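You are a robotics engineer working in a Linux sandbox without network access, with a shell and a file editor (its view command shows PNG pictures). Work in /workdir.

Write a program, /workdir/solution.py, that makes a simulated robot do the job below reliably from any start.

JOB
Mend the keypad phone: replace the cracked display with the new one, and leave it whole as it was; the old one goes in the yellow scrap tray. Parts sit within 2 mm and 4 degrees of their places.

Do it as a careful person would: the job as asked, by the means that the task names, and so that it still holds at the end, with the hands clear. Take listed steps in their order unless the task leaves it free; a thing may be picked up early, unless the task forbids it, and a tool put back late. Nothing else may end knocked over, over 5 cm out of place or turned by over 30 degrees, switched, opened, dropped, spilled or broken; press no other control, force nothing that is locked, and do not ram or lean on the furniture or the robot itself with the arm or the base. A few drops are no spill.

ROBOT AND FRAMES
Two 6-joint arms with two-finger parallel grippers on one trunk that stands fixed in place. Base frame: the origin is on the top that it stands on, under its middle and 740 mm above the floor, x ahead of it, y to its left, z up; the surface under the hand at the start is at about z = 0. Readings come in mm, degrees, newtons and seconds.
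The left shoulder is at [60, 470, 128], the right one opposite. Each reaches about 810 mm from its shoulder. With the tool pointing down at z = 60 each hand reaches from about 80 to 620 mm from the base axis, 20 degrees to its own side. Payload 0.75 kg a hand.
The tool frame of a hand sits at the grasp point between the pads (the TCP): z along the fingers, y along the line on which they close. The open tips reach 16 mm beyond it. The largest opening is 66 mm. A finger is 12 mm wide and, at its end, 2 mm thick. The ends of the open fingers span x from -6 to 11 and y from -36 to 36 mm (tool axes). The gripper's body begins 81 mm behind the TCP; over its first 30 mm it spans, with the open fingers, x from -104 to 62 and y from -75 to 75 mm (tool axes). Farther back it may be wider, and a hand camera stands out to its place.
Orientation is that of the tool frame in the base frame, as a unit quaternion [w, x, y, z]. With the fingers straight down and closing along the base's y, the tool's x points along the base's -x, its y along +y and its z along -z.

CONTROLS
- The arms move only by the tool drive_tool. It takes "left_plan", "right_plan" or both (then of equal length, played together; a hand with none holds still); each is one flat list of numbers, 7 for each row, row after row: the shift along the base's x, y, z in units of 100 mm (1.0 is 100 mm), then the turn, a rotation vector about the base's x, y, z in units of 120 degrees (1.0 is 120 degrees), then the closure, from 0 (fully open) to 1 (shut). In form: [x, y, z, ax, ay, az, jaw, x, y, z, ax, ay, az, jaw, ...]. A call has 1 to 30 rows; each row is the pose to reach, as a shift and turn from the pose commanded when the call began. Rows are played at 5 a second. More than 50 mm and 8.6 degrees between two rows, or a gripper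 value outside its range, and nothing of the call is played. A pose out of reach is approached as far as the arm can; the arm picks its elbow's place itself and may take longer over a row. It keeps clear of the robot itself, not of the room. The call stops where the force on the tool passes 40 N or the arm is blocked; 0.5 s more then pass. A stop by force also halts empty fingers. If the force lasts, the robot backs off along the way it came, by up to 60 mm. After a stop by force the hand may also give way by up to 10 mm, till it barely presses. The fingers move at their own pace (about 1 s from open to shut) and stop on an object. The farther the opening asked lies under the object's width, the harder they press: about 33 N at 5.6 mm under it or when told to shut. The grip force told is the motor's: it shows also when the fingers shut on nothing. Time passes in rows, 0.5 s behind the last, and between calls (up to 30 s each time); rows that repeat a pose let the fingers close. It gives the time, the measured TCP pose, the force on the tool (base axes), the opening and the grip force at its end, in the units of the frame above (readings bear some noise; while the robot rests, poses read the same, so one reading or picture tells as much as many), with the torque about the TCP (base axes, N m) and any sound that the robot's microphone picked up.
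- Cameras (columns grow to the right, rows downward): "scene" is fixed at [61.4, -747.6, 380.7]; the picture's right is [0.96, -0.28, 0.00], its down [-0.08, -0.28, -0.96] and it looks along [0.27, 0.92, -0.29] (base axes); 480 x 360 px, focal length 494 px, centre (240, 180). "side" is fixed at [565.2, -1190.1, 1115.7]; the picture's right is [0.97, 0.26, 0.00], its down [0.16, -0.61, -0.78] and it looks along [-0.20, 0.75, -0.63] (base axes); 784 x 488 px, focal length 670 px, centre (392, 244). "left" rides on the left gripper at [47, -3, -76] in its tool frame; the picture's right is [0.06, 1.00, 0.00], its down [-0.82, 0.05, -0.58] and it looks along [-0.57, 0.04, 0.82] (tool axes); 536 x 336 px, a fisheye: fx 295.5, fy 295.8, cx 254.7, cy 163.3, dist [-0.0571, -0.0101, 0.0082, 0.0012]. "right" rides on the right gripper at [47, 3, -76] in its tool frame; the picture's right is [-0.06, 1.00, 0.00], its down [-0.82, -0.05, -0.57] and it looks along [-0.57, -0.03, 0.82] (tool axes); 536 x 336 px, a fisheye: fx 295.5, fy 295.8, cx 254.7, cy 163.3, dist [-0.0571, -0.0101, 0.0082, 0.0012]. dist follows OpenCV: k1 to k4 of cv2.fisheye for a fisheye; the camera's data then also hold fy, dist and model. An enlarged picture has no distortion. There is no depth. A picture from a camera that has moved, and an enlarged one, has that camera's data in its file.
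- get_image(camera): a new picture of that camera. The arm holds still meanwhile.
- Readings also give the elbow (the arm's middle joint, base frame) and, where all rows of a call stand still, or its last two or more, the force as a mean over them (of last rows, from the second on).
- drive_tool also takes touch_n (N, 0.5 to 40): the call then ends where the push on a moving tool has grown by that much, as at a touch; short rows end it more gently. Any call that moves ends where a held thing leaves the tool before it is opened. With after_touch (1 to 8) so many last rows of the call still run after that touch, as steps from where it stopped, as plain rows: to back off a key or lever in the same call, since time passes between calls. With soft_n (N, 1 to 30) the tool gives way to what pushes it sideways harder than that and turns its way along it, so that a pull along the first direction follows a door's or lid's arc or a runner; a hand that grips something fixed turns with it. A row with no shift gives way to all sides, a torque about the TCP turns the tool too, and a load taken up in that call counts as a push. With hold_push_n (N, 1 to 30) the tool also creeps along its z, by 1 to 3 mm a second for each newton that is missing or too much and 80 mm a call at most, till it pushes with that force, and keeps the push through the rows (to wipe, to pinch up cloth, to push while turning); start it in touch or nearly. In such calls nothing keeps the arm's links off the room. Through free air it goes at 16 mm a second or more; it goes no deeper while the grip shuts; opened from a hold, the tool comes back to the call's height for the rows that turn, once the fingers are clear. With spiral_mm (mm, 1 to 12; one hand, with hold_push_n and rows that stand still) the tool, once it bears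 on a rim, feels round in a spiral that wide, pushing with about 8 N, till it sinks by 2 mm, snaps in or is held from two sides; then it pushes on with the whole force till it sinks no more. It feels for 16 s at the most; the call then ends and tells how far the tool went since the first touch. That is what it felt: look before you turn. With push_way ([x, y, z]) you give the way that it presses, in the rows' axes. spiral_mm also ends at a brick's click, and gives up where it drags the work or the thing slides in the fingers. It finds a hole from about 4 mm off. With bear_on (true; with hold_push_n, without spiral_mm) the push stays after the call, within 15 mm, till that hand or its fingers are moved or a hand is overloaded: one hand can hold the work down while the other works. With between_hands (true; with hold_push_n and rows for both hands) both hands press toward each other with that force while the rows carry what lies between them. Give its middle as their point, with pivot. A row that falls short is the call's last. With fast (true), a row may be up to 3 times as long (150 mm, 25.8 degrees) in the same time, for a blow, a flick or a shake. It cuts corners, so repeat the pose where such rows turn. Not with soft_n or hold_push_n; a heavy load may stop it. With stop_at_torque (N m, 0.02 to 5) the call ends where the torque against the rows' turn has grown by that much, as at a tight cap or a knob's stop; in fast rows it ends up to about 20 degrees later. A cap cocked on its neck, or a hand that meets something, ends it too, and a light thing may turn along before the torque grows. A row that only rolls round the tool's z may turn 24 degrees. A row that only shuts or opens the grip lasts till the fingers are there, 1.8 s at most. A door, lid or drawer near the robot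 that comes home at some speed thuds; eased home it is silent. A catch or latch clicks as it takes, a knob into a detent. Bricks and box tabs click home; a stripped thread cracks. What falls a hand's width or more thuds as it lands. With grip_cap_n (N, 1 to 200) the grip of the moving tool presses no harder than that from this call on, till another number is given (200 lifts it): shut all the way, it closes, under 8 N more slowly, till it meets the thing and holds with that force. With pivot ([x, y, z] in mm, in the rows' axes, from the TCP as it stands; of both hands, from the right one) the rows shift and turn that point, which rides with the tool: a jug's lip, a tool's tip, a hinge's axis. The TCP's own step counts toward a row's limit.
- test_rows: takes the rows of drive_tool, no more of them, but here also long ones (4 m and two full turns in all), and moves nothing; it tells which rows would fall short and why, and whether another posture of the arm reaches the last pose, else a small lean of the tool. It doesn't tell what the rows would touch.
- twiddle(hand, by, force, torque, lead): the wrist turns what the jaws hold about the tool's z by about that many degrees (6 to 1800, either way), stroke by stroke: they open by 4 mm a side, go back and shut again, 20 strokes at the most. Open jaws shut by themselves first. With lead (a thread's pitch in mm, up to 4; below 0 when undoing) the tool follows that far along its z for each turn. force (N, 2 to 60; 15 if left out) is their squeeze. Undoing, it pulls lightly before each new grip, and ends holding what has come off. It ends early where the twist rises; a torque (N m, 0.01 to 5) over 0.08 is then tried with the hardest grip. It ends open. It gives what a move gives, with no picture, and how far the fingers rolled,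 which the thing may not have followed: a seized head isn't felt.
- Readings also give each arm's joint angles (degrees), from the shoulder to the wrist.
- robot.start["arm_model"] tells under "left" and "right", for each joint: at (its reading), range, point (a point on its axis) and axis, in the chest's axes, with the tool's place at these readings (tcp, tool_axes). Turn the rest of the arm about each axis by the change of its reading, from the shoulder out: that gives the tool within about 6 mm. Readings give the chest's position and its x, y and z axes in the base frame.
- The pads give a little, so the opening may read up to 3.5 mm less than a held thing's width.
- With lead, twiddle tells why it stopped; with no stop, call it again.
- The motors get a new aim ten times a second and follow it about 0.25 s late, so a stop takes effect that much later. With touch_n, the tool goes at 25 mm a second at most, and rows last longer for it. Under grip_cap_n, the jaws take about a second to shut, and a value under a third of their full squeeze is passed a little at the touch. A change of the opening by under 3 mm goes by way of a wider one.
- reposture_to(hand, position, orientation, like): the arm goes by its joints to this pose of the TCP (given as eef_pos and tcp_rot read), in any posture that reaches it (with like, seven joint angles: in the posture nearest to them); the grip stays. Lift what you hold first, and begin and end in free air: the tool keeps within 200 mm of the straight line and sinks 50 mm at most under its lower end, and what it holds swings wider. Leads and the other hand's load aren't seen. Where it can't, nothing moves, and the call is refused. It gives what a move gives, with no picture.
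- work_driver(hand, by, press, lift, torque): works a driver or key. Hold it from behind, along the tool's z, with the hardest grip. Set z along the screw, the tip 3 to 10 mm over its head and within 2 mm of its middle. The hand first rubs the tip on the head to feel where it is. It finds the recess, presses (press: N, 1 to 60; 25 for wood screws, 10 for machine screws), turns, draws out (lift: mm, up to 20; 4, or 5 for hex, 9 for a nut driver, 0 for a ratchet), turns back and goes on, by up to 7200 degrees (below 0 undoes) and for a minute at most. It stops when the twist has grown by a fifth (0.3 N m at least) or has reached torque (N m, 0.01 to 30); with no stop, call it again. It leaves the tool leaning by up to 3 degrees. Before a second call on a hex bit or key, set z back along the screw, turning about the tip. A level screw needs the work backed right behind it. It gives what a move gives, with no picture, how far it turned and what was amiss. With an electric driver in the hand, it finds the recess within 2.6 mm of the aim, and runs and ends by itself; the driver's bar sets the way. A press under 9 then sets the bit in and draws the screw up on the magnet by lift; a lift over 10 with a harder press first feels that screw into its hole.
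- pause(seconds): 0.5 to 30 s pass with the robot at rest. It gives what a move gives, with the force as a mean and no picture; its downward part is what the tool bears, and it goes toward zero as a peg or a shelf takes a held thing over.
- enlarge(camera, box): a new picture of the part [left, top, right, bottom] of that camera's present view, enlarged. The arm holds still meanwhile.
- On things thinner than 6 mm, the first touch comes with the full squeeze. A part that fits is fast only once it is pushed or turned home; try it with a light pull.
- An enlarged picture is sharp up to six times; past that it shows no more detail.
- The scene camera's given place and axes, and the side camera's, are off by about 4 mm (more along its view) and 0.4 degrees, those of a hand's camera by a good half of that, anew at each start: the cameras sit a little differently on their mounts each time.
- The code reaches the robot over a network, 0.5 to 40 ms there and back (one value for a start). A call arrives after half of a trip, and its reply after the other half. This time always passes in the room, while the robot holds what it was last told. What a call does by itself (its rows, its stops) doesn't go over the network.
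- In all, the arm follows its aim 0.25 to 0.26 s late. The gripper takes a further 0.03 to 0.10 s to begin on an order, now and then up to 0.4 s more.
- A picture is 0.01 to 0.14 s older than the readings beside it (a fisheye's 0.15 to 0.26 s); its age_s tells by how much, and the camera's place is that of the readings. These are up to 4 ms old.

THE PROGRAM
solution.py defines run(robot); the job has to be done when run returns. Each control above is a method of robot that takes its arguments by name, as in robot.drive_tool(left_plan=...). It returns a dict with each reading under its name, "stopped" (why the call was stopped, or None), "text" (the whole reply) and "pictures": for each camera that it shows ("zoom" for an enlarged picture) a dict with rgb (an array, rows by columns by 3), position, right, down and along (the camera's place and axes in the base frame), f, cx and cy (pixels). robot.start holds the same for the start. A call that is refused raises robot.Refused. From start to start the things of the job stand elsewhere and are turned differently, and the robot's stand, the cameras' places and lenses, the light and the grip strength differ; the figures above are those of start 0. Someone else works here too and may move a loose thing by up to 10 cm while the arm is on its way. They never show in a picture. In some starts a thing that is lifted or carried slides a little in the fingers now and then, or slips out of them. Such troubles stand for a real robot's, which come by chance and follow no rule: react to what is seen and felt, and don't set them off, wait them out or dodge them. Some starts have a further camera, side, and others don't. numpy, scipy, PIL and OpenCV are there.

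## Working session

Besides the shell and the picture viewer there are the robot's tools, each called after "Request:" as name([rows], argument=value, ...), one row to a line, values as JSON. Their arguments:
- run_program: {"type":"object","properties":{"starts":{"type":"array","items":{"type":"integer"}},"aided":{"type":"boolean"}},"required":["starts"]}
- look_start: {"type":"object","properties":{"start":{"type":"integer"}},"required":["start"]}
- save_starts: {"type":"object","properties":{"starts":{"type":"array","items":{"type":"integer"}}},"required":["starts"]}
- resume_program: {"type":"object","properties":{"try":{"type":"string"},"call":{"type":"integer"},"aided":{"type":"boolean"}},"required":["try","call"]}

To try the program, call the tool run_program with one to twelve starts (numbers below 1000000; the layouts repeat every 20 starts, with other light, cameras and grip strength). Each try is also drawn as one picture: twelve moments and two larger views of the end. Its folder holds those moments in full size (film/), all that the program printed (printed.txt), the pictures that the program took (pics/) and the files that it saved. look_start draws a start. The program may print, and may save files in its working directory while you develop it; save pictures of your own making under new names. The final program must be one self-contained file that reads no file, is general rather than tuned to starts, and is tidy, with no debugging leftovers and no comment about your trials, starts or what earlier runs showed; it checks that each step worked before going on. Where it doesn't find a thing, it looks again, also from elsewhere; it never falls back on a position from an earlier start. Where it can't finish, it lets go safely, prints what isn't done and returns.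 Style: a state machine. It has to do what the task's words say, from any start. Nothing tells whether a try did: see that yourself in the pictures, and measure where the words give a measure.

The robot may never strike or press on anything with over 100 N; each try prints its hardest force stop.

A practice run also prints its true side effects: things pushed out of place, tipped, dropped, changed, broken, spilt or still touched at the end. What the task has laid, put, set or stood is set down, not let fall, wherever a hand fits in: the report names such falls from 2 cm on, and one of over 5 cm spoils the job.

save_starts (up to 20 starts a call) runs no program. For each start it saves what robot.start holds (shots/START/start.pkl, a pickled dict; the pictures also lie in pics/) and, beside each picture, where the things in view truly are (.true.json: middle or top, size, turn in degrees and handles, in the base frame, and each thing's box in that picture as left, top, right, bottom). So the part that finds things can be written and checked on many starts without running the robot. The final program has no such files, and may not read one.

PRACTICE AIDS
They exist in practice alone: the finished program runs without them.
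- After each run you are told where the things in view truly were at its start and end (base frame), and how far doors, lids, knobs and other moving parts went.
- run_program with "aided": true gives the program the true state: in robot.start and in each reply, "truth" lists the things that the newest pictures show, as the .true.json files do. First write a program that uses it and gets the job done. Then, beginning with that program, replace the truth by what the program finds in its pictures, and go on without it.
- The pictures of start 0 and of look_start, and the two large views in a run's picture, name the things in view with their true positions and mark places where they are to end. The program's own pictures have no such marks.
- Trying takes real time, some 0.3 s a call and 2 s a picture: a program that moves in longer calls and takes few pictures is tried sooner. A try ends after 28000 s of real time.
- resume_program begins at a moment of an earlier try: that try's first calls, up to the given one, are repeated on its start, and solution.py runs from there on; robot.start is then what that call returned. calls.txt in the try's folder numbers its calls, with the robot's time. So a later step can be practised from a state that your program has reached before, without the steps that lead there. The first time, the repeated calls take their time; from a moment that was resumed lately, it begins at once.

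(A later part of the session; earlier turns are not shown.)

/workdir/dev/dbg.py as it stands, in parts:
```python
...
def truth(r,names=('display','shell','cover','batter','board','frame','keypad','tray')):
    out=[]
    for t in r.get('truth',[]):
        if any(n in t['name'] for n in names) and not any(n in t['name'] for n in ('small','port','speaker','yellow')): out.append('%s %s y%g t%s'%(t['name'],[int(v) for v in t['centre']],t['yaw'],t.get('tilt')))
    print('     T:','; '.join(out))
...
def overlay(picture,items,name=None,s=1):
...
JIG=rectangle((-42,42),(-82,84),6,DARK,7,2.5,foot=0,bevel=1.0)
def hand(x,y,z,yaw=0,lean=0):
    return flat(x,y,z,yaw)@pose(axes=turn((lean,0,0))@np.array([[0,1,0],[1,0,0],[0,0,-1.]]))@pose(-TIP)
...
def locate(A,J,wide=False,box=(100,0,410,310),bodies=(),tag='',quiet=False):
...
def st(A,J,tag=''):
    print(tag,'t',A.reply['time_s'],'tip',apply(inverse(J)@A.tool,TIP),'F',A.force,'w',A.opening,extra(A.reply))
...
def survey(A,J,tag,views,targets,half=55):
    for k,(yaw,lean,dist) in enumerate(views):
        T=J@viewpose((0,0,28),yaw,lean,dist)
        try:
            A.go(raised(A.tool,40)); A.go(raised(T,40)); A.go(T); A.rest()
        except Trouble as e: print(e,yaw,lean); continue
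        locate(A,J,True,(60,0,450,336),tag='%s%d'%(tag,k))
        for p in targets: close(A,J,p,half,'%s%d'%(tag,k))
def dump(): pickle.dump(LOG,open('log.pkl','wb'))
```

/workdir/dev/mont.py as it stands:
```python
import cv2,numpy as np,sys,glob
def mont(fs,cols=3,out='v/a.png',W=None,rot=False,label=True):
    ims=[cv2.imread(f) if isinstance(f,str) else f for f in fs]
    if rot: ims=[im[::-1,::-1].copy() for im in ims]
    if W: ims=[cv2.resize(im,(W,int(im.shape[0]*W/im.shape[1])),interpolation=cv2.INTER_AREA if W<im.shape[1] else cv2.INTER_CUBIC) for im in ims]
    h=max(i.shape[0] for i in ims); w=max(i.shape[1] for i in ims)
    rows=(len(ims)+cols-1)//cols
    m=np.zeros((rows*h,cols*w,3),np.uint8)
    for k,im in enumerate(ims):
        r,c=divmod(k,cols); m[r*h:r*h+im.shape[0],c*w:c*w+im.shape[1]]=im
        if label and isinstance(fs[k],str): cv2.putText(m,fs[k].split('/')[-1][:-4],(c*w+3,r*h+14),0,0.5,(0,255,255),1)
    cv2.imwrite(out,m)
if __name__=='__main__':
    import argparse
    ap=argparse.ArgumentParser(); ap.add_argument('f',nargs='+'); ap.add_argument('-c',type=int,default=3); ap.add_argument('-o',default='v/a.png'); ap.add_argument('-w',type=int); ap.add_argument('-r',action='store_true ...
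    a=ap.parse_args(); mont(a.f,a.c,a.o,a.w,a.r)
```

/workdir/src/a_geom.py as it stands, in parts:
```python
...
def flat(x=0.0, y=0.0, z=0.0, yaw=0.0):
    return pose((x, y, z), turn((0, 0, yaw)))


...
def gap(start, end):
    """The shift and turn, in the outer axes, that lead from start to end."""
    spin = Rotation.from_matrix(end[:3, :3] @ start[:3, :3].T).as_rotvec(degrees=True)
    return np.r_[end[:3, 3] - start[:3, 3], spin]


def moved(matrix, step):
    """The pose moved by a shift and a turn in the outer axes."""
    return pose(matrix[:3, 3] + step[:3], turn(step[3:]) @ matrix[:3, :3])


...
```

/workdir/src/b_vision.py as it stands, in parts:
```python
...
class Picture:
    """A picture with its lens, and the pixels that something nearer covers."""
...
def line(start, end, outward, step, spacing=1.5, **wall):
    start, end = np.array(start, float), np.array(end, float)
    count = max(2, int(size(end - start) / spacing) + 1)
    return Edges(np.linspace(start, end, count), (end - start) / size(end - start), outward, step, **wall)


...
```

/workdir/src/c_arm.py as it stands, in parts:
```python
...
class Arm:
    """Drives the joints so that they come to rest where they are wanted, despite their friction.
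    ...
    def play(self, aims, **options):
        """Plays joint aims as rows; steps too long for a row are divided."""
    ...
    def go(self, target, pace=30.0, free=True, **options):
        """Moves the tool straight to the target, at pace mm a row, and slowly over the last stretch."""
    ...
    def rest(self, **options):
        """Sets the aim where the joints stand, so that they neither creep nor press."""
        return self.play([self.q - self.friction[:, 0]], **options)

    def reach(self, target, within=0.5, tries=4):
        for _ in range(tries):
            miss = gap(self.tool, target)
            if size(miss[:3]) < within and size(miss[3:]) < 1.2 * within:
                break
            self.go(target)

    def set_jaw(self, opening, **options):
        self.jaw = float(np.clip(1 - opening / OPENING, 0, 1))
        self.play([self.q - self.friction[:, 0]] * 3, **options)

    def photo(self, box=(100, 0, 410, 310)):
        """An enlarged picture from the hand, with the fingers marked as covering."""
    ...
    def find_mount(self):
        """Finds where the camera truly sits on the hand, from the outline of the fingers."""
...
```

```bash
cd /workdir; cat > dev/lib.py <<'E'
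import sys,os
exec(open('/workdir/src/a_geom.py').read()); exec(open('/workdir/src/b_vision.py').read()); exec(open('/workdir/src/c_arm.py').read()); exec(open('/workdir/dev/dbg.py').read())
sys.path.insert(0,'/workdir/dev')
from mont import mont
def load(run): return pickle.load(open('/workdir/runs/%s/log.pkl'%run,'rb'))
def bgr(e): return np.ascontiguousarray(e['pic']['rgb'][:,:,::-1])
E
python3 - <<'E'
exec(open('dev/lib.py').read())
log=load('013_start0')
print([(i,e['tag']) for i,e in enumerate(log)])
mont([overlay(Picture(e['pic']),[(JIG,e['seen'])]) for e in log if e['tag'].startswith('open') and not e['tag'].endswith('_z')],3,rot=True,W=500)
E
```

```text
[(0, ''), (1, ''), (2, 'open1'), (3, 'open1_z'), (4, 'open1_z'), (5, 'open1_z'), (6, 'open2'), (7, 'open2_z'), (8, 'open2_z'), (9, 'open2_z'), (10, 'open3'), (11, 'open3_z'), (12, 'open3_z'), (13, 'open3_z'), (14, 'open5'), (15, 'open5_z'), (16, 'open5_z'), (17, 'open5_z'), (18, 'open6'), (19, 'open6_z'), (20, 'open6_z'), (21, 'open6_z'), (22, 'open8'), (23, 'open8_z'), (24, 'open8_z'), (25, 'open8_z')]
```

View /workdir/v/a.png

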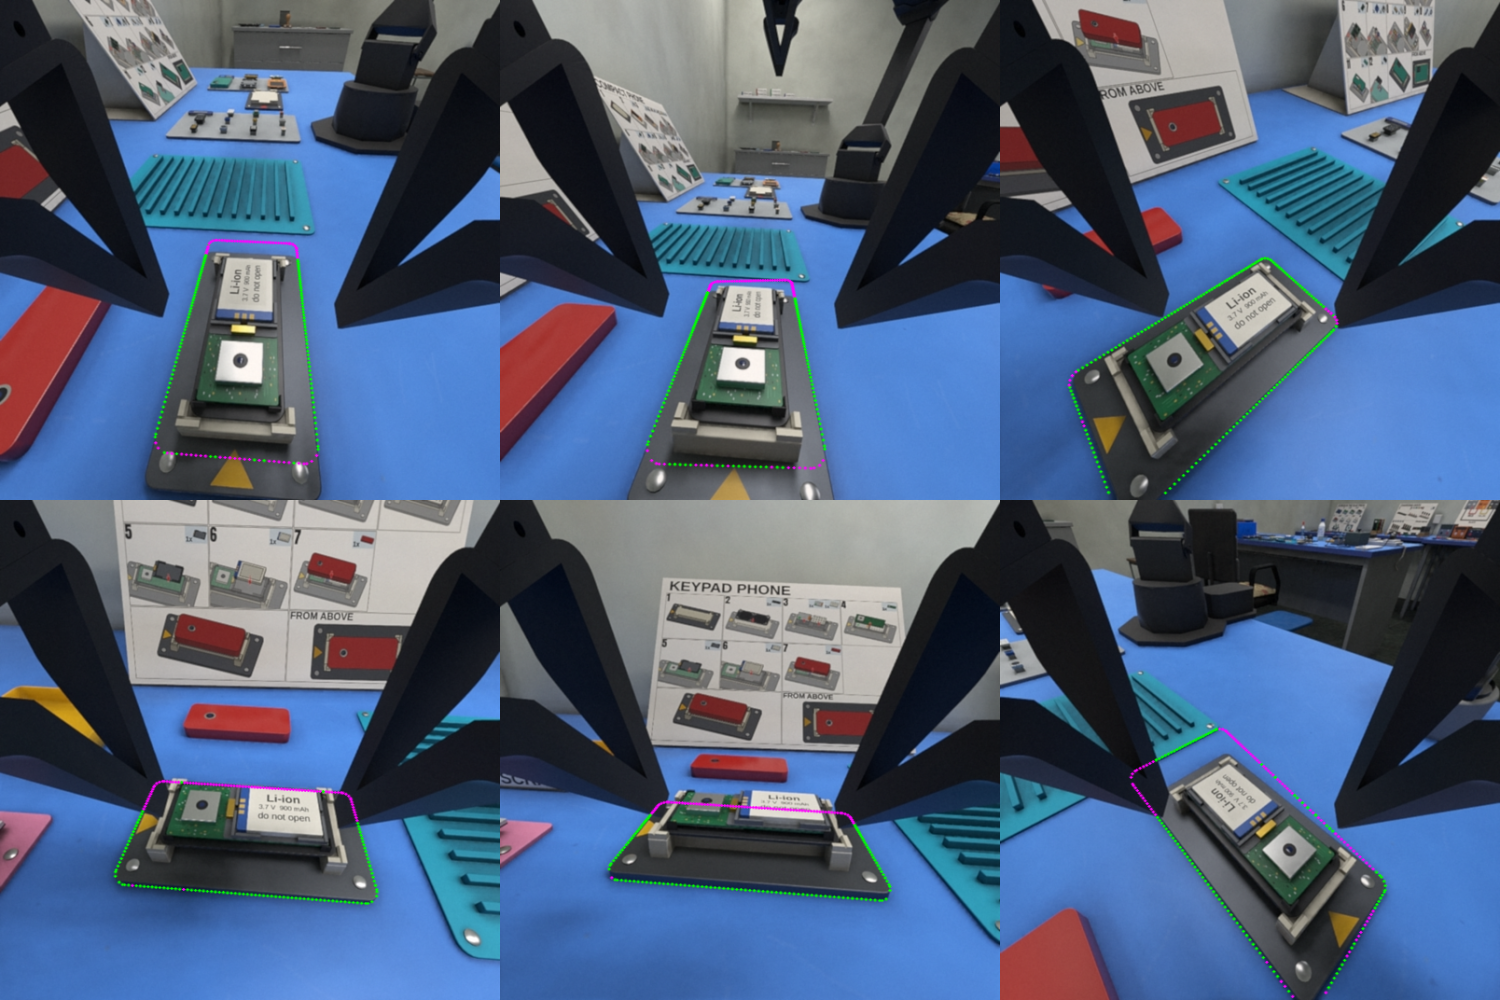

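```bash
cd /workdir; python3 - <<'E'
exec(open('dev/lib.py').read())
log=load('013_start0')
mont([bgr(log[i]) for i in (3,4,5,15,16,17,19,20,21)],3,rot=True,W=536)
E
```

```text
(no output)
```

View /workdir/v/a.png

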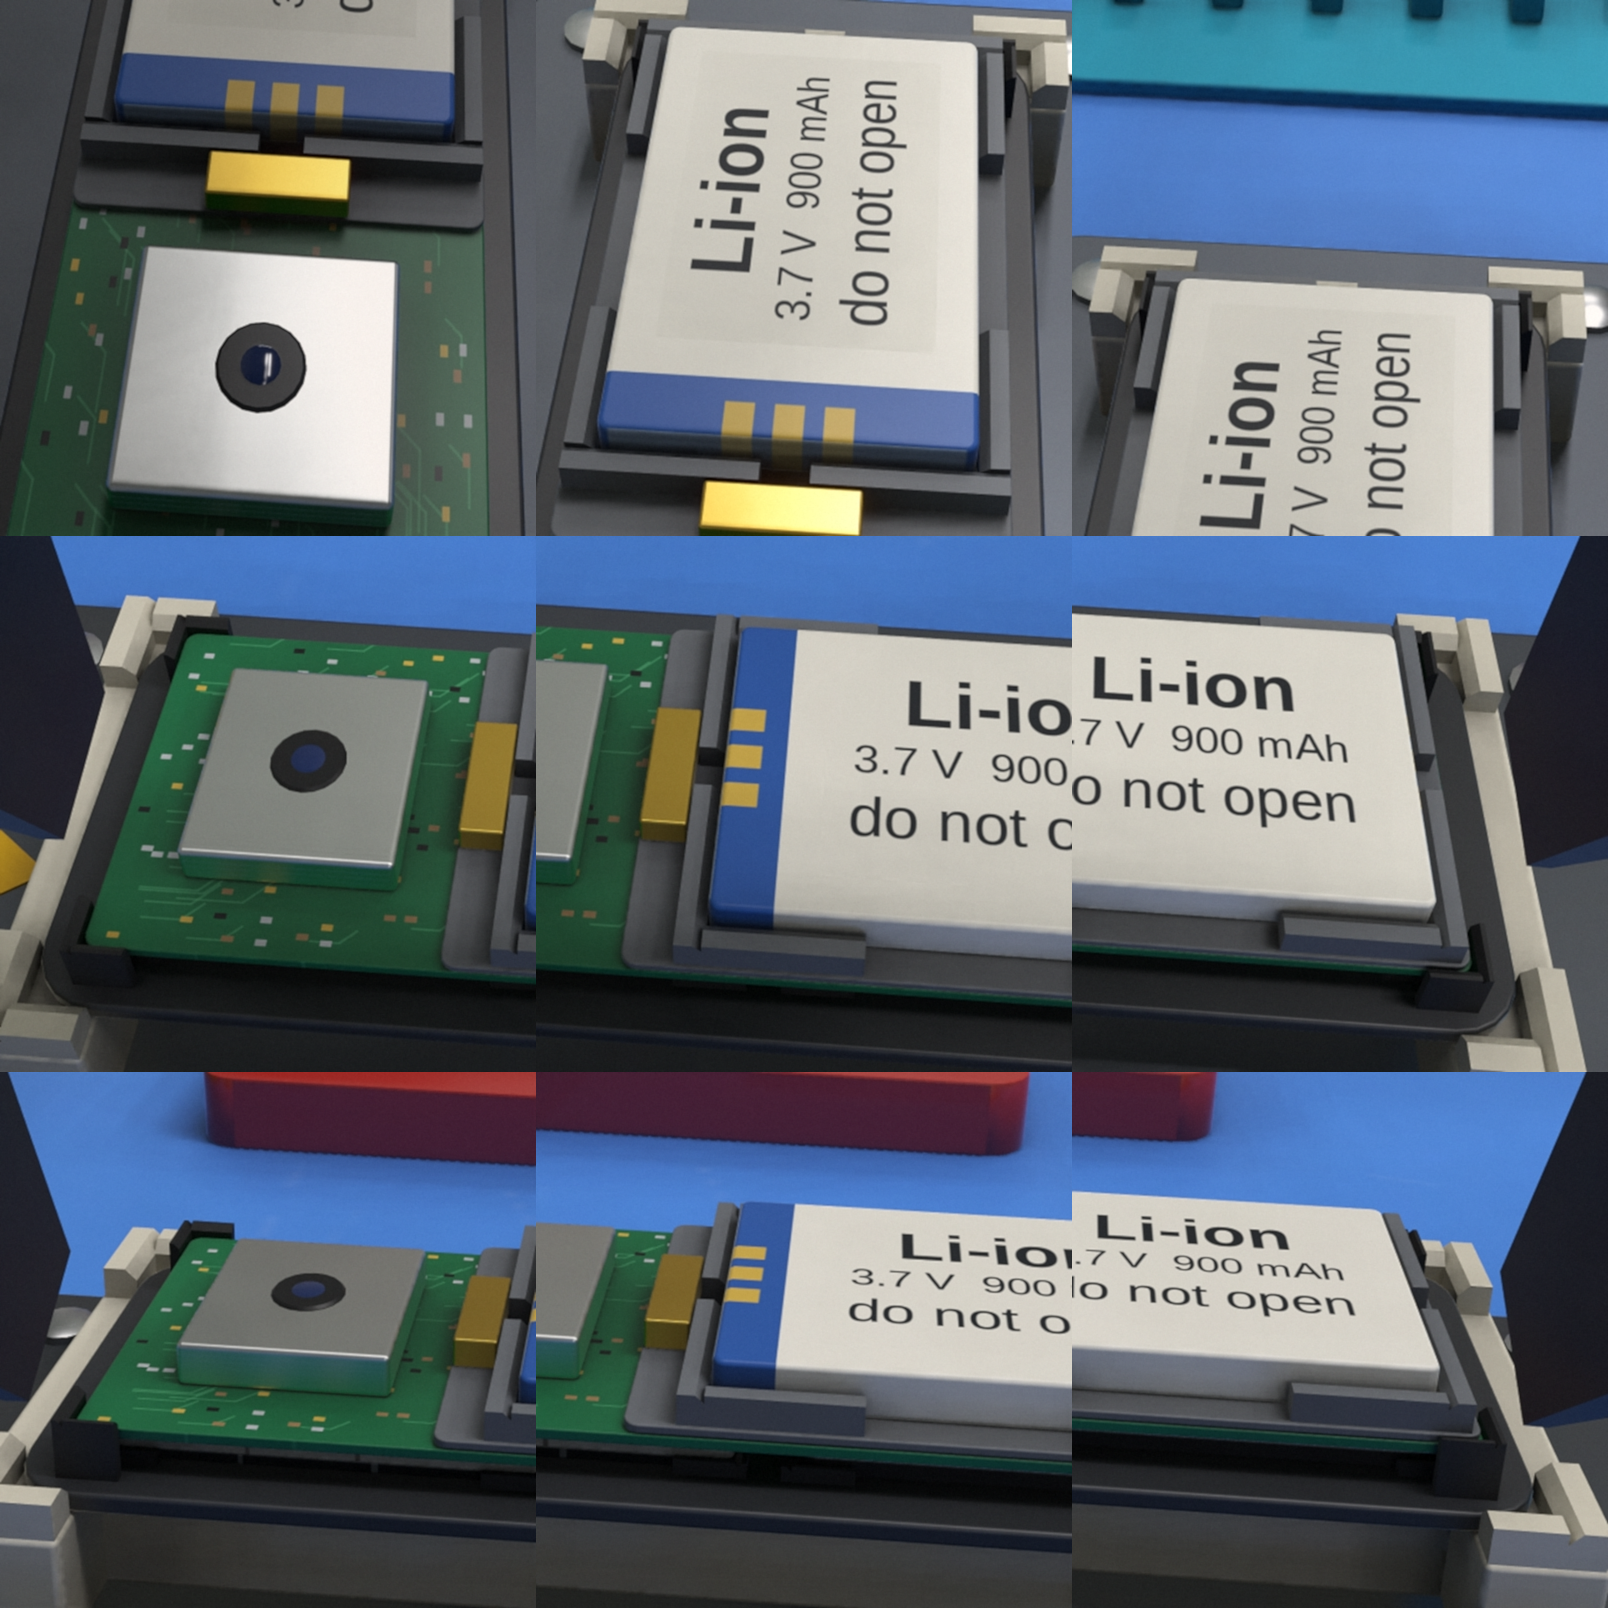

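```bash
cd /workdir; cat > dev/exp2.py <<'E'
def T(robot): truth(robot.enlarge(camera='scene',box=[190,200,310,290]))
def run(robot):
    L=Arm(robot,'left'); R=Arm(robot,'right')
    C=[t['centre'] for t in robot.start['truth'] if t['name']=='battery cover'][0]; J=flat(C[0],C[1],0)
    R.go(moved(R.read,np.r_[np.array([250,-330,250])-R.read[:3,3],0,0,0]))
    L.go(J@hand(0,100,150)); m0=L.mount; print('mount',L.find_mount(),gap(m0,L.mount))
    L.go(J@hand(0,60,90)); locate(L,J,True)
    L.go(J@hand(0,0,50)); locate(L,J); L.reach(J@hand(0,0,27))
    L.set_jaw(0,grip_cap_n=30); st(L,J,'grip')
    L.go(J@hand(0,0,55),pace=4,free=False); st(L,J,'up')
    L.go(J@hand(110,20,55)); L.go(J@hand(110,20,12)); L.go(J@hand(110,20,3),pace=2,free=False); st(L,J)
    L.set_jaw(66); L.go(J@hand(110,20,80),pace=10); L.go(J@hand(0,60,90)); locate(L,J); L.set_jaw(52)
    L.go(J@hand(0,-12,50)); locate(L,J); L.reach(J@hand(0,-12,24)); st(L,J)
    L.set_jaw(0,grip_cap_n=20); st(L,J,'grip'); L.photo()
    for z in (26,28,30,33,40,55):
        L.go(J@hand(0,-12,z),pace=2,free=False); st(L,J,'up'); T(robot)
    L.photo()
    L.go(J@hand(-95,40,55)); L.go(J@hand(-95,40,12)); L.go(J@hand(-95,40,-1),pace=2,free=False); st(L,J); L.photo(); T(robot)
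    L.set_jaw(52); st(L,J); L.go(J@hand(-95,40,60),pace=10); L.set_jaw(66); L.go(J@hand(-95,90,80)); L.photo();  L.go(J@hand(0,60,90))
    survey(L,J,'bare',[(0,10,80),(0,-10,80),(45,0,80),(90,0,70),(90,-35,80)],[(0,35,24),(0,0,24),(0,-35,24)],45)
    dump()
E
cat src/a_geom.py src/b_vision.py src/c_arm.py dev/dbg.py dev/exp2.py > solution.py
```

```text
(no output)
```

Request:
run_program(starts=[0], aided=true)

```text
start 0: the program ran to its end; ended at 99 s after 93 calls; force stops 0; side effects: none; picture: runs/014_start0/film.png
truly, at the start (base frame, mm): new display middle [233.0, 170.0, 14.0], turned -90.0 degrees; front shell middle [263.0, -20.0, 24.0], turned -90.0 degrees; battery cover middle [263.0, -20.0, 29.0], turned -90.0 degrees; yellow scrap tray top [368.0, 195.0, 4.0], turned 90.0 degrees; scrap tray middle [368.0, 195.0, 12.0], turned -90.0 degrees; leaflet middle [580.0, -48.0, 133.0], turned -86.0 degrees; wide camera middle [335.0, -435.0, 15.0], turned -90.0 degrees; loudspeaker middle [279.0, -435.0, 15.0], turned -90.0 degrees; card reader middle [391.0, -435.0, 15.0], turned -90.0 degrees; headphone socket middle [223.0, -435.0, 16.0], turned -90.0 degrees; zoom camera middle [335.0, -493.0, 15.0], turned -90.0 degrees; camera bezel middle [391.0, -493.0, 15.0], turned -90.0 degrees; vibration motor middle [279.0, -493.0, 15.0], turned -90.0 degrees; small parts board middle [316.0, -493.0, 7.0], turned -90.0 degrees
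truly, at the end (base frame, mm): new display middle [233.0, 170.0, 14.0], turned -90.0 degrees; keypad middle [263.0, -45.0, 24.0], turned -90.0 degrees; circuit board middle [167.0, 33.0, 3.0], turned -89.0 degrees; block battery middle [167.0, 14.0, 5.0], turned -89.0 degrees; front shell middle [263.0, -20.0, 24.0], turned -90.0 degrees; battery frame middle [167.0, 16.0, 3.0], turned -89.0 degrees; battery cover middle [372.0, 0.0, 7.0], turned -90.0 degrees; cracked display middle [263.0, 6.0, 24.0], turned -90.0 degrees; yellow scrap tray top [368.0, 195.0, 4.0], turned 90.0 degrees; headphone socket middle [223.0, -435.0, 16.0], turned -90.0 degrees; loudspeaker middle [279.0, -435.0, 15.0], turned -90.0 degrees; wide camera middle [335.0, -435.0, 15.0], turned -90.0 degrees; earpiece middle [223.0, -493.0, 15.0], turned -90.0 degrees; scrap tray middle [368.0, 195.0, 12.0], turned -90.0 degrees; vibration motor middle [279.0, -493.0, 15.0], turned -90.0 degrees; card reader middle [391.0, -435.0, 15.0], turned -90.0 degrees
4  29.17] F [ 1.1 -2.1 -1.9] w 40.0 []
     T: new display [233, 170, 14] y-90 t0; keypad [263, -45, 24] y-90 t0; circuit board [261, -20, 37] y-90 t0; block battery [261, -40, 38] y-90 t0; front shell [263, -20, 24] y-90 t0; battery frame [261, -38, 37] y-90 t0; battery cover [372, 0, 7] y-90 t0; scrap tray [368, 195, 12] y-90 t0
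up t 45.3 tip [ -1.61 -11.36  32.57] F [-0.3  0.2 -2.7] w 40.0 []
     T: new display [233, 170, 14] y-90 t0; keypad [263, -45, 24] y-90 t0; circuit board [260, -20, 40] y-90 t1; block battery [260, -39, 42] y-90 t1; front shell [263, -20, 24] y-90 t0; battery frame [260, -37, 40] y-90 t1; battery cover [372, 0, 7] y-90 t0; scrap tray [368, 195, 12] y-90 t0
up t 47.1 tip [ -0.33 -10.84  39.87] F [-0.3  0.6 -2.8] w 40.0 []
     T: new display [233, 170, 14] y-90 t0; keypad [263, -45, 24] y-90 t0; circuit board [262, -19, 47] y-90 t0; block battery [262, -39, 49] y-90 t0; front shell [263, -20, 24] y-90 t0; battery frame [262, -37, 47] y-90 t0; battery cover [372, 0, 7] y-90 t0; cracked display [263, 6, 24] y-90 t0; scrap tray [368, 195, 12] y-90 t0
up t 49.4 tip [ -0.31 -12.12  55.08] F [-0.9  0.8 -1.7] w 40.0 []
     T: new display [233, 170, 14] y-90 t0; keypad [263, -45, 24] y-90 t0; circuit board [261, -20, 63] y-90 t1; block battery [262, -40, 64] y-90 t1; front shell [263, -20, 24] y-90 t0; battery frame [261, -38, 63] y-90 t1; battery cover [372, 0, 7] y-90 t0; cracked display [263, 6, 24] y-90 t0; scrap tray [368, 195, 12] y-90 t0
 t 55.7 tip [-95.2   41.48  -0.42] F [-1.9  5.   6.7] w 40.0 []
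     T: new display [233, 170, 14] y-90 t0; keypad [263, -45, 24] y-90 t0; front shell [263, -20, 24] y-90 t0; battery frame [167, 16, 7] y-89 t1; battery cover [372, 0, 7] y-90 t0; cracked display [263, 6, 24] y-90 t0; scrap tray [368, 195, 12] y-90 t0
 t 56.9 tip [-99.61  40.9   -0.01] F [-1.3  0.2 -1.2] w 52.0 []
jig bare0 148 0.90 spread [0.06 0.14 0.47 0.28 1.04 0.07] err [-7.89  1.34 -3.23  1.06 -2.69  1.03] tip [-11.45  19.72 102.12]
jig bare1 97 0.86 spread [0.1  0.1  0.66 0.6  2.01 0.16] err [-4.03  2.88 -1.22 -0.85 -1.56  1.44] tip [-1.13 48.05 95.2 ]
jig bare2 83 0.89 spread [0.23 0.27 3.14 2.67 1.62 0.2 ] err [-1.79  4.8  -0.89 -1.14  0.35  1.24] tip [-25.39  23.1  101.03]
jig bare3 92 0.99 spread [0.1  1.03 0.55 2.06 1.17 0.34] err [-1.63  6.29  0.36 -1.27  0.8   0.92] tip [-30.89  -1.21  92.91]
jig bare4 101 0.99 spread [0.22 0.23 0.21 0.35 0.49 0.34] err [ 0.4   5.96 -2.99 -0.11  1.21  1.37] tip [-66.79  -1.8   64.71]
```

```bash
cd /workdir; cut -c1-220 runs/014_start0/printed.txt | head -16;  python3 - <<'E'
exec(open('dev/lib.py').read())
log=load('014_start0')
print([(i,e['tag']) for i,e in enumerate(log)])
mont([bgr(log[i]) for i in (4,5,6,7,17,18,19,21,22,23)],3,rot=True,W=536)
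mont([bgr(log[i]) for i in (5,6,7,17,18,19,21,22,23)],3,rot=True,W=536)
E
ls runs/014_start0/pics/*.png | xargs -n1 basename | tr '\n' ' '
```

```text
mount True [-4.25 -0.82  1.79 -0.05 -0.45 -0.36]
jig  141 0.85 spread [0.06 0.11 0.14 0.16 0.6  0.04] err [ 0.96  0.72 -1.51  0.28  1.36  1.14] tip [-3.92 60.54 89.29]
jig  66 1.00 spread [0.13 0.9  0.19 0.3  0.97 0.08] err [ 1.21  1.71 -1.46  0.53  1.26  1.24] tip [-4.61  0.3  48.65]
grip t 17.5 tip [ 1.11 -0.32 27.63] F [ 1.  -2.4  0.6] w 46.8 []
up t 20.0 tip [-2.01 -0.23 52.25] F [ 1.2 -2.2 -2. ] w 46.8 ['heard: pop']
 t 25.7 tip [109.63  19.58   4.63] F [0.5 0.  7.6] w 46.8 []
jig  141 0.85 spread [0.06 0.09 0.14 0.14 0.52 0.04] err [ 0.78  0.77 -1.93  0.35  1.27  1.26] tip [-2.48 57.98 90.72]
jig  68 1.00 spread [0.12 0.65 0.12 0.18 0.85 0.05] err [ 1.06  1.9  -1.64  0.46  1.18  1.21] tip [-0.53 -9.47 49.17]
 t 39.5 tip [  0.07 -11.83  22.15] F [ 2.2 -4.8 -0.3] w 51.8 []
grip t 40.7 tip [  0.6  -11.91  21.96] F [0.2 1.  0.8] w 40.0 ['heard: pop']
up t 42.0 tip [ -0.11 -11.56  26.27] F [ 0.3 -0.6 -1.7] w 40.0 []
     T: new display [233, 170, 14] y-90 t0; keypad [263, -45, 24] y-90 t0; circuit board [262, -20, 34] y-90 t1; block battery [262, -39, 35] y-90 t1; front shell [263, -20, 24] y-90 t0; battery frame [262, -37, 34] y-89
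up t 42.9 tip [ -1.15 -12.66  27.47] F [ 1.9 -3.3 -2. ] w 40.0 []
     T: new display [233, 170, 14] y-90 t0; keypad [263, -45, 24] y-90 t0; circuit board [261, -21, 35] y-90 t0; block battery [261, -40, 36] y-90 t0; front shell [263, -20, 24] y-90 t0; battery frame [261, -38, 35] y-90
up t 44.0 tip [ -1.22 -11.64  29.17] F [ 1.1 -2.1 -1.9] w 40.0 []
     T: new display [233, 170, 14] y-90 t0; keypad [263, -45, 24] y-90 t0; circuit board [261, -20, 37] y-90 t0; block battery [261, -40, 38] y-90 t0; front shell [263, -20, 24] y-90 t0; battery frame [261, -38, 37] y-90
[(0, ''), (1, ''), (2, ''), (3, ''), (4, 'bare0'), (5, 'bare0_z'), (6, 'bare0_z'), (7, 'bare0_z'), (8, 'bare1'), (9, 'bare1_z'), (10, 'bare1_z'), (11, 'bare1_z'), (12, 'bare2'), (13, 'bare2_z'), (14, 'bare2_z'), (15, 'bare2_z'), (16, 'bare3'), (17, 'bare3_z'), (18, 'bare3_z'), (19, 'bare3_z'), (20, 'bare4'), (21, 'bare4_z'), (22, 'bare4_z'), (23, 'bare4_z')]
000_left.png 000_right.png 000_scene.png 000_side.png 004_zoom.png 006_zoom.png 008_zoom.png 025_zoom.png 028_zoom.png 035_zoom.png 037_zoom.png 040_zoom.png 042_zoom.png 044_zoom.png 046_zoom.png 049_zoom.png 050_zoom.png 055_zoom.png 056_zoom.png 062_zoom.png 069_zoom.png 070_zoom.png 071_zoom.png 072_zoom.png 078_zoom.png 079_zoom.png 080_zoom.png 081_zoom.png 087_zoom.png 088_zoom.png 089_zoom.png 090_zoom.png 096_zoom.png 097_zoom.png 098_zoom.png 099_zoom.png 105_zoom.png 106_zoom.png 107_zoom.png 108_zoom.png 
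```

View /workdir/v/a.png

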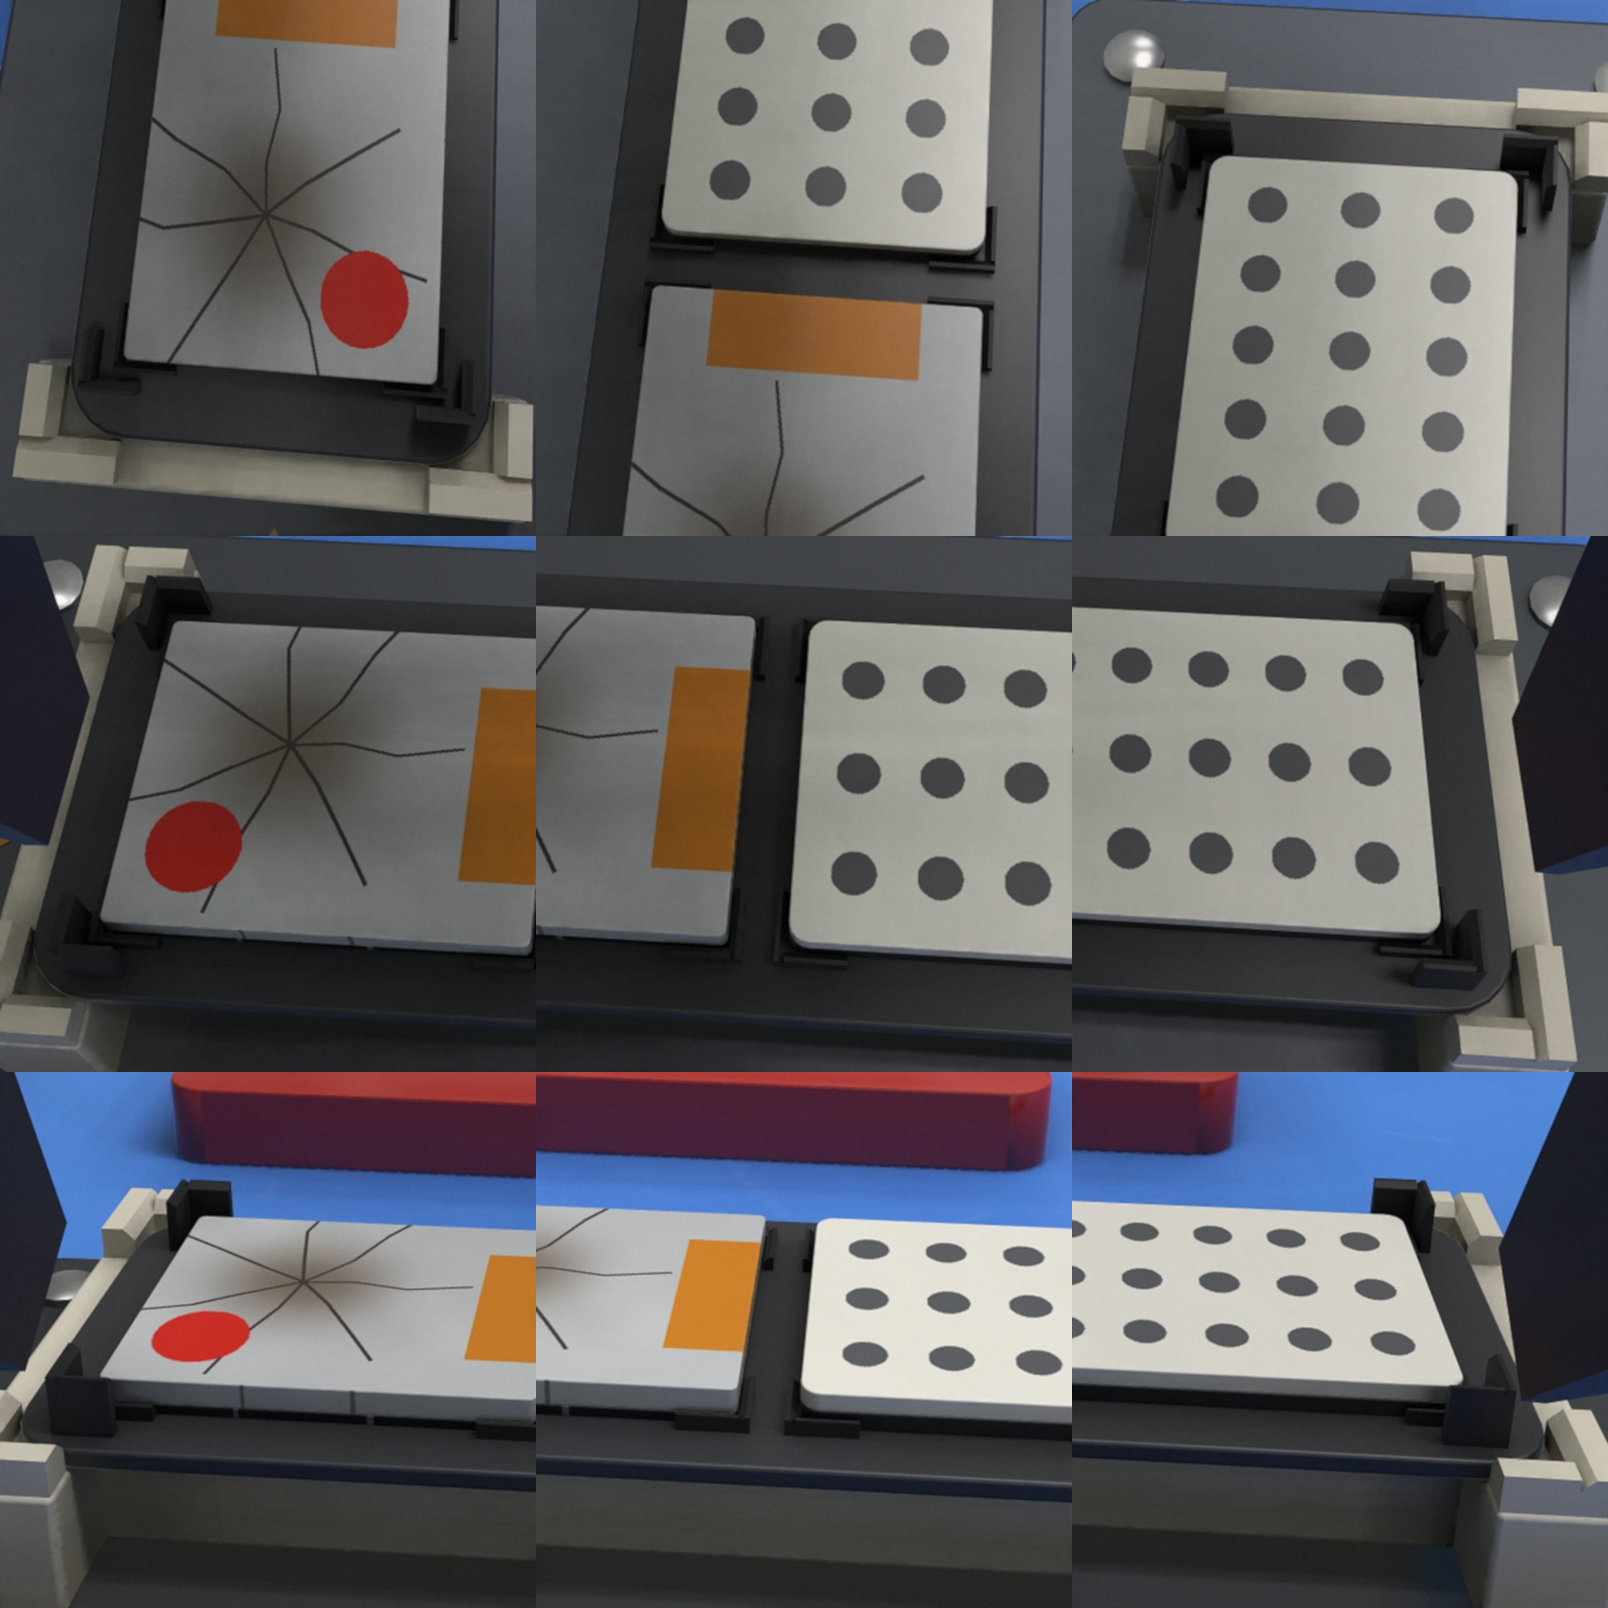

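```bash
cd /workdir; cat > dev/exp3.py <<'E'
def run(robot):
    L=Arm(robot,'left'); R=Arm(robot,'right')
    C=[t['centre'] for t in robot.start['truth'] if t['name']=='battery cover'][0]; J=flat(C[0],C[1],0)
    R.go(moved(R.read,np.r_[np.array([250,-330,250])-R.read[:3,3],0,0,0]))
    L.go(J@hand(0,100,150)); L.go(J@hand(0,0,80)); L.rest()
    a0=L.aim.copy(); amp=np.array([.7,1.5,1.3,.9,.9,1.0]); out=[]
    u=np.r_[np.linspace(0,1,16),np.linspace(1,-1,31)[1:],np.linspace(-1,1,31)[1:],[1]*4,np.linspace(1,-1,16)[1:],np.linspace(-1,1,16)[1:],np.linspace(1,-1,8)[1:],np.linspace(-1,1,8)[1:]]
    for v in u:
        L.play([a0+v*amp*np.array([1,1,1,1,1,1])])
        out.append(np.r_[L.reply['time_s'],L.aim-a0,L.q-a0,L.force,L.read[:3,3]])
    pickle.dump(np.array(out),open('log.pkl','wb'))
E
cat src/a_geom.py src/b_vision.py src/c_arm.py dev/dbg.py dev/exp3.py > solution.py
cat >> dev/lib.py <<'E'
def plot(series,w=520,h=400,title=''):
    im=np.full((h,w,3),255,np.uint8)
    X=np.concatenate([np.asarray(s[0],float) for s in series]); Y=np.concatenate([np.asarray(s[1],float) for s in series])
    x0,x1,y0,y1=X.min(),X.max(),Y.min(),Y.max(); 
    if x1==x0:x1+=1
    if y1==y0:y1+=1
    f=lambda x,y:(int(45+(x-x0)/(x1-x0)*(w-55)),int(h-22-(y-y0)/(y1-y0)*(h-42)))
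    def ticks(a,b):
        s=10**np.floor(np.log10((b-a)/2)); s*=[1,2,5][min(2,int((b-a)/s/8))] if (b-a)/s>8 else 1 if (b-a)/s>4 else .5
        return np.arange(np.ceil(a/s),np.floor(b/s)+1)*s
    for t in ticks(x0,x1): cv2.line(im,f(t,y0),f(t,y1),(225,)*3); cv2.putText(im,'%g'%round(t,4),(f(t,y0)[0]-10,h-6),0,.38,(0,0,0))
    for t in ticks(y0,y1): cv2.line(im,f(x0,t),f(x1,t),(225,)*3); cv2.putText(im,'%g'%round(t,4),(2,f(x0,t)[1]+4),0,.38,(0,0,0))
    cols=[(200,0,0),(0,0,220),(0,150,0),(160,0,160),(0,140,200),(120,120,0),(0,0,0)]
    for k,s in enumerate(series):
        p=[f(x,y) for x,y in zip(s[0],s[1])]
        if len(s)<3:
            for a,b in zip(p,p[1:]): cv2.line(im,a,b,cols[k%7],1,cv2.LINE_AA)
        for a in p: cv2.circle(im,a,2,cols[k%7],-1)
    cv2.putText(im,title,(50,14),0,.5,(0,0,0)); return im
E
```

```text
(no output)
```

Request:
run_program(starts=[0], aided=true)

```text
start 0: the program ran to its end; ended at 99 s after 128 calls; force stops 0; side effects: none; picture: runs/015_start0/film.png
truly, at the start (base frame, mm): new display middle [233.0, 170.0, 14.0], turned -90.0 degrees; front shell middle [263.0, -20.0, 24.0], turned -90.0 degrees; battery cover middle [263.0, -20.0, 29.0], turned -90.0 degrees; yellow scrap tray top [368.0, 195.0, 4.0], turned 90.0 degrees; scrap tray middle [368.0, 195.0, 12.0], turned -90.0 degrees; leaflet middle [580.0, -48.0, 133.0], turned -86.0 degrees; wide camera middle [335.0, -435.0, 15.0], turned -90.0 degrees; loudspeaker middle [279.0, -435.0, 15.0], turned -90.0 degrees; card reader middle [391.0, -435.0, 15.0], turned -90.0 degrees; headphone socket middle [223.0, -435.0, 16.0], turned -90.0 degrees; zoom camera middle [335.0, -493.0, 15.0], turned -90.0 degrees; camera bezel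 middle [391.0, -493.0, 15.0], turned -90.0 degrees; vibration motor middle [279.0, -493.0, 15.0], turned -90.0 degrees; small parts board middle [316.0, -493.0, 7.0], turned -90.0 degrees
truly, at the end (base frame, mm): new display middle [233.0, 170.0, 14.0], turned -90.0 degrees; front shell middle [263.0, -20.0, 24.0], turned -90.0 degrees; battery cover middle [263.0, -20.0, 29.0], turned -90.0 degrees; yellow scrap tray top [368.0, 195.0, 4.0], turned 90.0 degrees; scrap tray middle [368.0, 195.0, 12.0], turned -90.0 degrees; headphone socket middle [223.0, -435.0, 16.0], turned -90.0 degrees; loudspeaker middle [279.0, -435.0, 15.0], turned -90.0 degrees; wide camera middle [335.0, -435.0, 15.0], turned -90.0 degrees; earpiece middle [223.0, -493.0, 15.0], turned -90.0 degrees; vibration motor middle [279.0, -493.0, 15.0], turned -90.0 degrees; card reader middle [391.0, -435.0, 15.0], turned -90.0 degrees; zoom camera middle [335.0, -493.0, 15.0], turned -90.0 degrees; small parts board middle [316.0, -493.0, 7.0], turned -90.0 degrees; camera bezel middle [391.0, -493.0, 15.0], turned -90.0 degrees; leaflet middle [580.0, -48.0, 133.0], turned -86.0 degrees; selfie camera middle [223.0, -551.0, 15.0], turned -90.0 degrees
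```

```bash
cd /workdir; python3 - <<'E'
exec(open('dev/lib.py').read())
o=load('015_start0')
segs=[(0,80),(79,110),(109,130)]
mont([plot([(o[a:b,1+j],o[a:b,7+j]) for a,b in segs],title='joint %d: q vs aim'%j) for j in range(6)],3)
E
```

```text
(no output)
```

View /workdir/v/a.png

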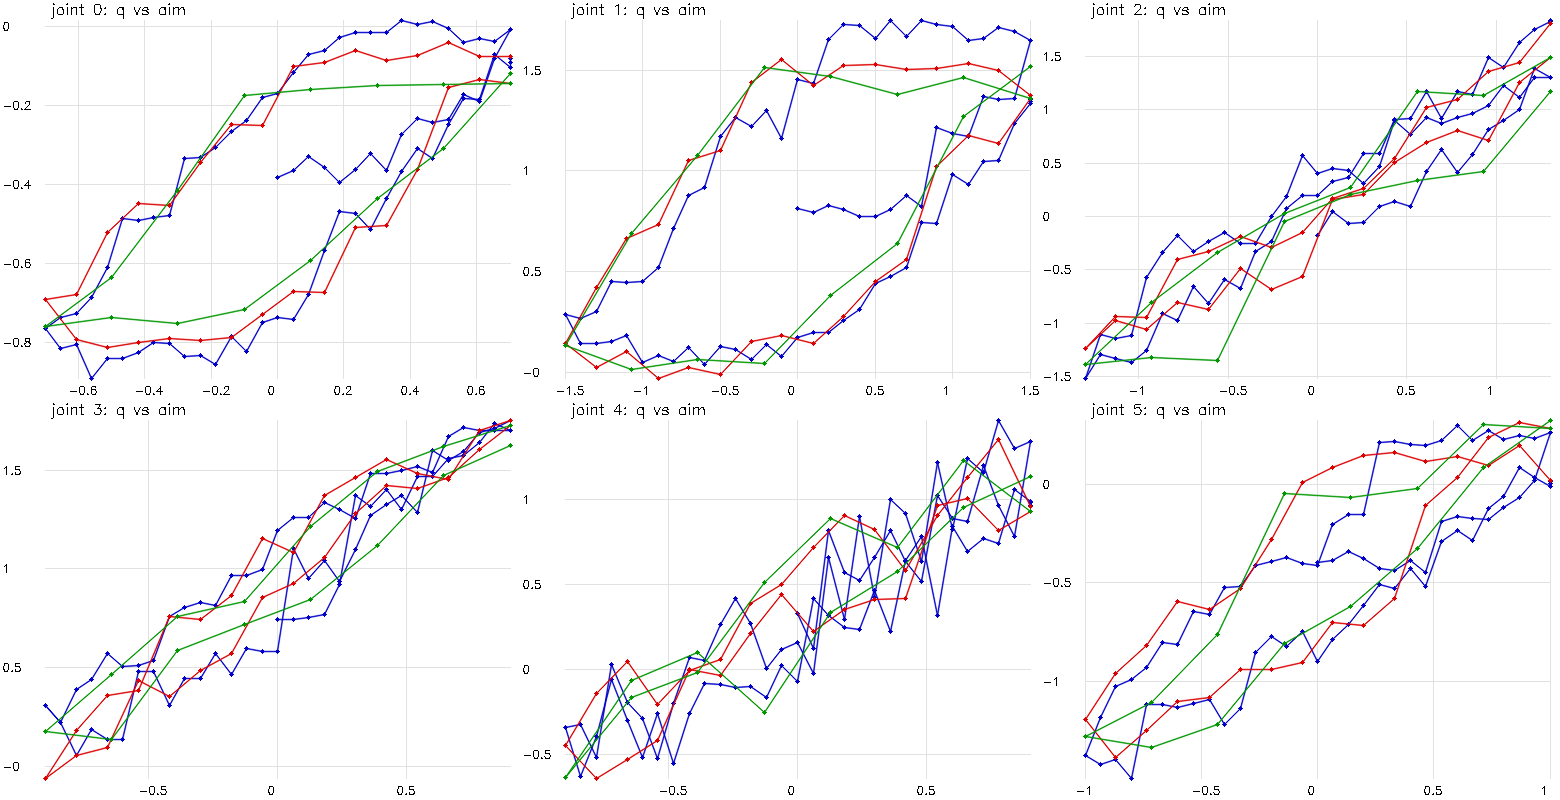

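```bash
cd /workdir; python3 - <<'E'
exec(open('dev/lib.py').read())
o=load('015_start0')
for r in o[68:86]: print('%.1f'%r[0],'aim %.2f'%r[2],'q-aim',r[7:13]-r[1:7],'F',r[13:16],'p',r[16:19])
d=o[:,7:13]-o[:,1:7]
hp=np.diff(d,axis=0)
print(np.corrcoef(hp.T)); print(hp.std(0))
for j in range(6): print(j,[round(np.corrcoef(d[k:,j],d[:-k,j])[0,1],2) for k in (1,2,3,4,6)])
mont([plot([(o[:,0],d[:,j])],w=1400,h=200,title='joint %d: q - aim vs t'%j) for j in (1,2,4)],1)
E
ls runs/008_start0 runs/009_start0 runs/010_start0; head -c 1500 runs/010_start0/printed.txt
```

```text
59.2 aim 0.80 q-aim [-0.74 -0.06  0.22  0.89  0.3  -0.82] F [-0.3  0.8  1.4] p [252.8 -20.3  90.2]
59.9 aim 0.90 q-aim [-0.73 -0.16  0.39  0.75 -0.22 -0.83] F [ 1.  -0.8  1.6] p [252.8 -20.9  88.9]
60.6 aim 1.00 q-aim [-0.8  -0.02  0.28  1.    0.24 -0.95] F [-0.8  3.3  0.3] p [251.3 -19.5  86.9]
61.4 aim 1.10 q-aim [-0.76 -0.17  0.54  0.89  0.04 -0.85] F [-2.1  3.2  0.3] p [250.4 -18.9  85.6]
62.1 aim 1.20 q-aim [-0.74 -0.15  0.36  0.88  0.05 -0.86] F [1.1 0.4 1.6] p [249.7 -19.2  85. ]
62.8 aim 1.30 q-aim [-0.79 -0.25  0.51  0.91 -0.04 -0.78] F [-0.2  1.   0.9] p [249.1 -18.5  83.8]
63.5 aim 1.40 q-aim [-0.72 -0.17  0.54  0.87  0.22 -0.9 ] F [-1.3  3.3  0.3] p [247.4 -17.3  81.6]
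64.2 aim 1.50 q-aim [-0.8  -0.17  0.53  0.85  0.09 -1.01] F [-0.8  1.8 -0.3] p [247.5 -17.1  80.3]
64.9 aim 1.50 q-aim [-0.79 -0.15  0.51  0.85  0.08 -0.99] F [-0.2  1.8  1.1] p [247.4 -17.2  80.2]
65.6 aim 1.50 q-aim [-0.79 -0.14  0.53  0.85  0.07 -0.99] F [-1.6  1.7  0. ] p [247.4 -17.2  80.1]
66.3 aim 1.50 q-aim [-0.78 -0.15  0.54  0.85  0.06 -0.98] F [-0.3  1.1  1. ] p [247.3 -17.2  80.1]
67.0 aim 1.50 q-aim [-0.78 -0.13  0.51  0.85  0.06 -0.98] F [-0.5  2.4  1. ] p [247.3 -17.3  80. ]
67.7 aim 1.30 q-aim [-0.68  0.2   0.32  0.92  0.58 -0.67] F [-1.9  5.8 -0.9] p [247.5 -17.3  80.8]
68.4 aim 1.10 q-aim [-0.56  0.43  0.41  0.79  0.47 -0.64] F [-1.5  1.9 -1.1] p [248.4 -18.1  80.8]
69.1 aim 0.90 q-aim [-0.49  0.61  0.32  0.94  0.37 -0.46] F [ 0.1 -0.3 -0.1] p [249.3 -19.8  82.3]
69.8 aim 0.70 q-aim [-0.41  0.8   0.42  1.14  0.16 -0.35] F [ 0.6 -1.9 -0.6] p [249.7 -21.2  82.7]
70.7 aim 0.50 q-aim [-0.29  1.03  0.11  1.16  0.52 -0.17] F [-0.9  2.6 -0.7] p [250.2 -22.2  84.9]
71.4 aim 0.30 q-aim [-0.23  1.22 -0.    1.19  0.73 -0.05] F [-0.9  2.8 -0.5] p [251.1 -22.8  86.4]
[[ 1.    0.64 -0.03 -0.09  0.13  0.5 ]
 [ 0.64  1.   -0.34  0.21  0.38  0.39]
 [-0.03 -0.34  1.   -0.07 -0.51  0.01]
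 [-0.09  0.21 -0.07  1.    0.16 -0.05]
 [ 0.13  0.38 -0.51  0.16  1.    0.11]
 [ 0.5   0.39  0.01 -0.05  0.11  1.  ]]
[0.08 0.17 0.21 0.12 0.27 0.13]
0 [np.float64(0.96), np.float64(0.89), np.float64(0.8), np.float64(0.69), np.float64(0.45)]
1 [np.float64(0.97), np.float64(0.9), np.float64(0.81), np.float64(0.7), np.float64(0.47)]
2 [np.float64(0.72), np.float64(0.63), np.float64(0.53), np.float64(0.51), np.float64(0.4)]
3 [np.float64(0.68), np.float64(0.58), np.float64(0.49), np.float64(0.42), np.float64(0.27)]
4 [np.float64(0.29), np.float64(0.28), np.float64(0.21), np.float64(0.13), np.float64(0.21)]
5 [np.float64(0.9), np.float64(0.81), np.float64(0.73), np.float64(0.6), np.float64(0.44)]
runs/008_start0:
calls.txt
film
film.png
log.pkl
pics
printed.txt
solution.py

runs/009_start0:
calls.txt
film
film.png
pics
printed.txt
solution.py

runs/010_start0:
calls.txt
film
film.png
log.pkl
pics
printed.txt
solution.py
```

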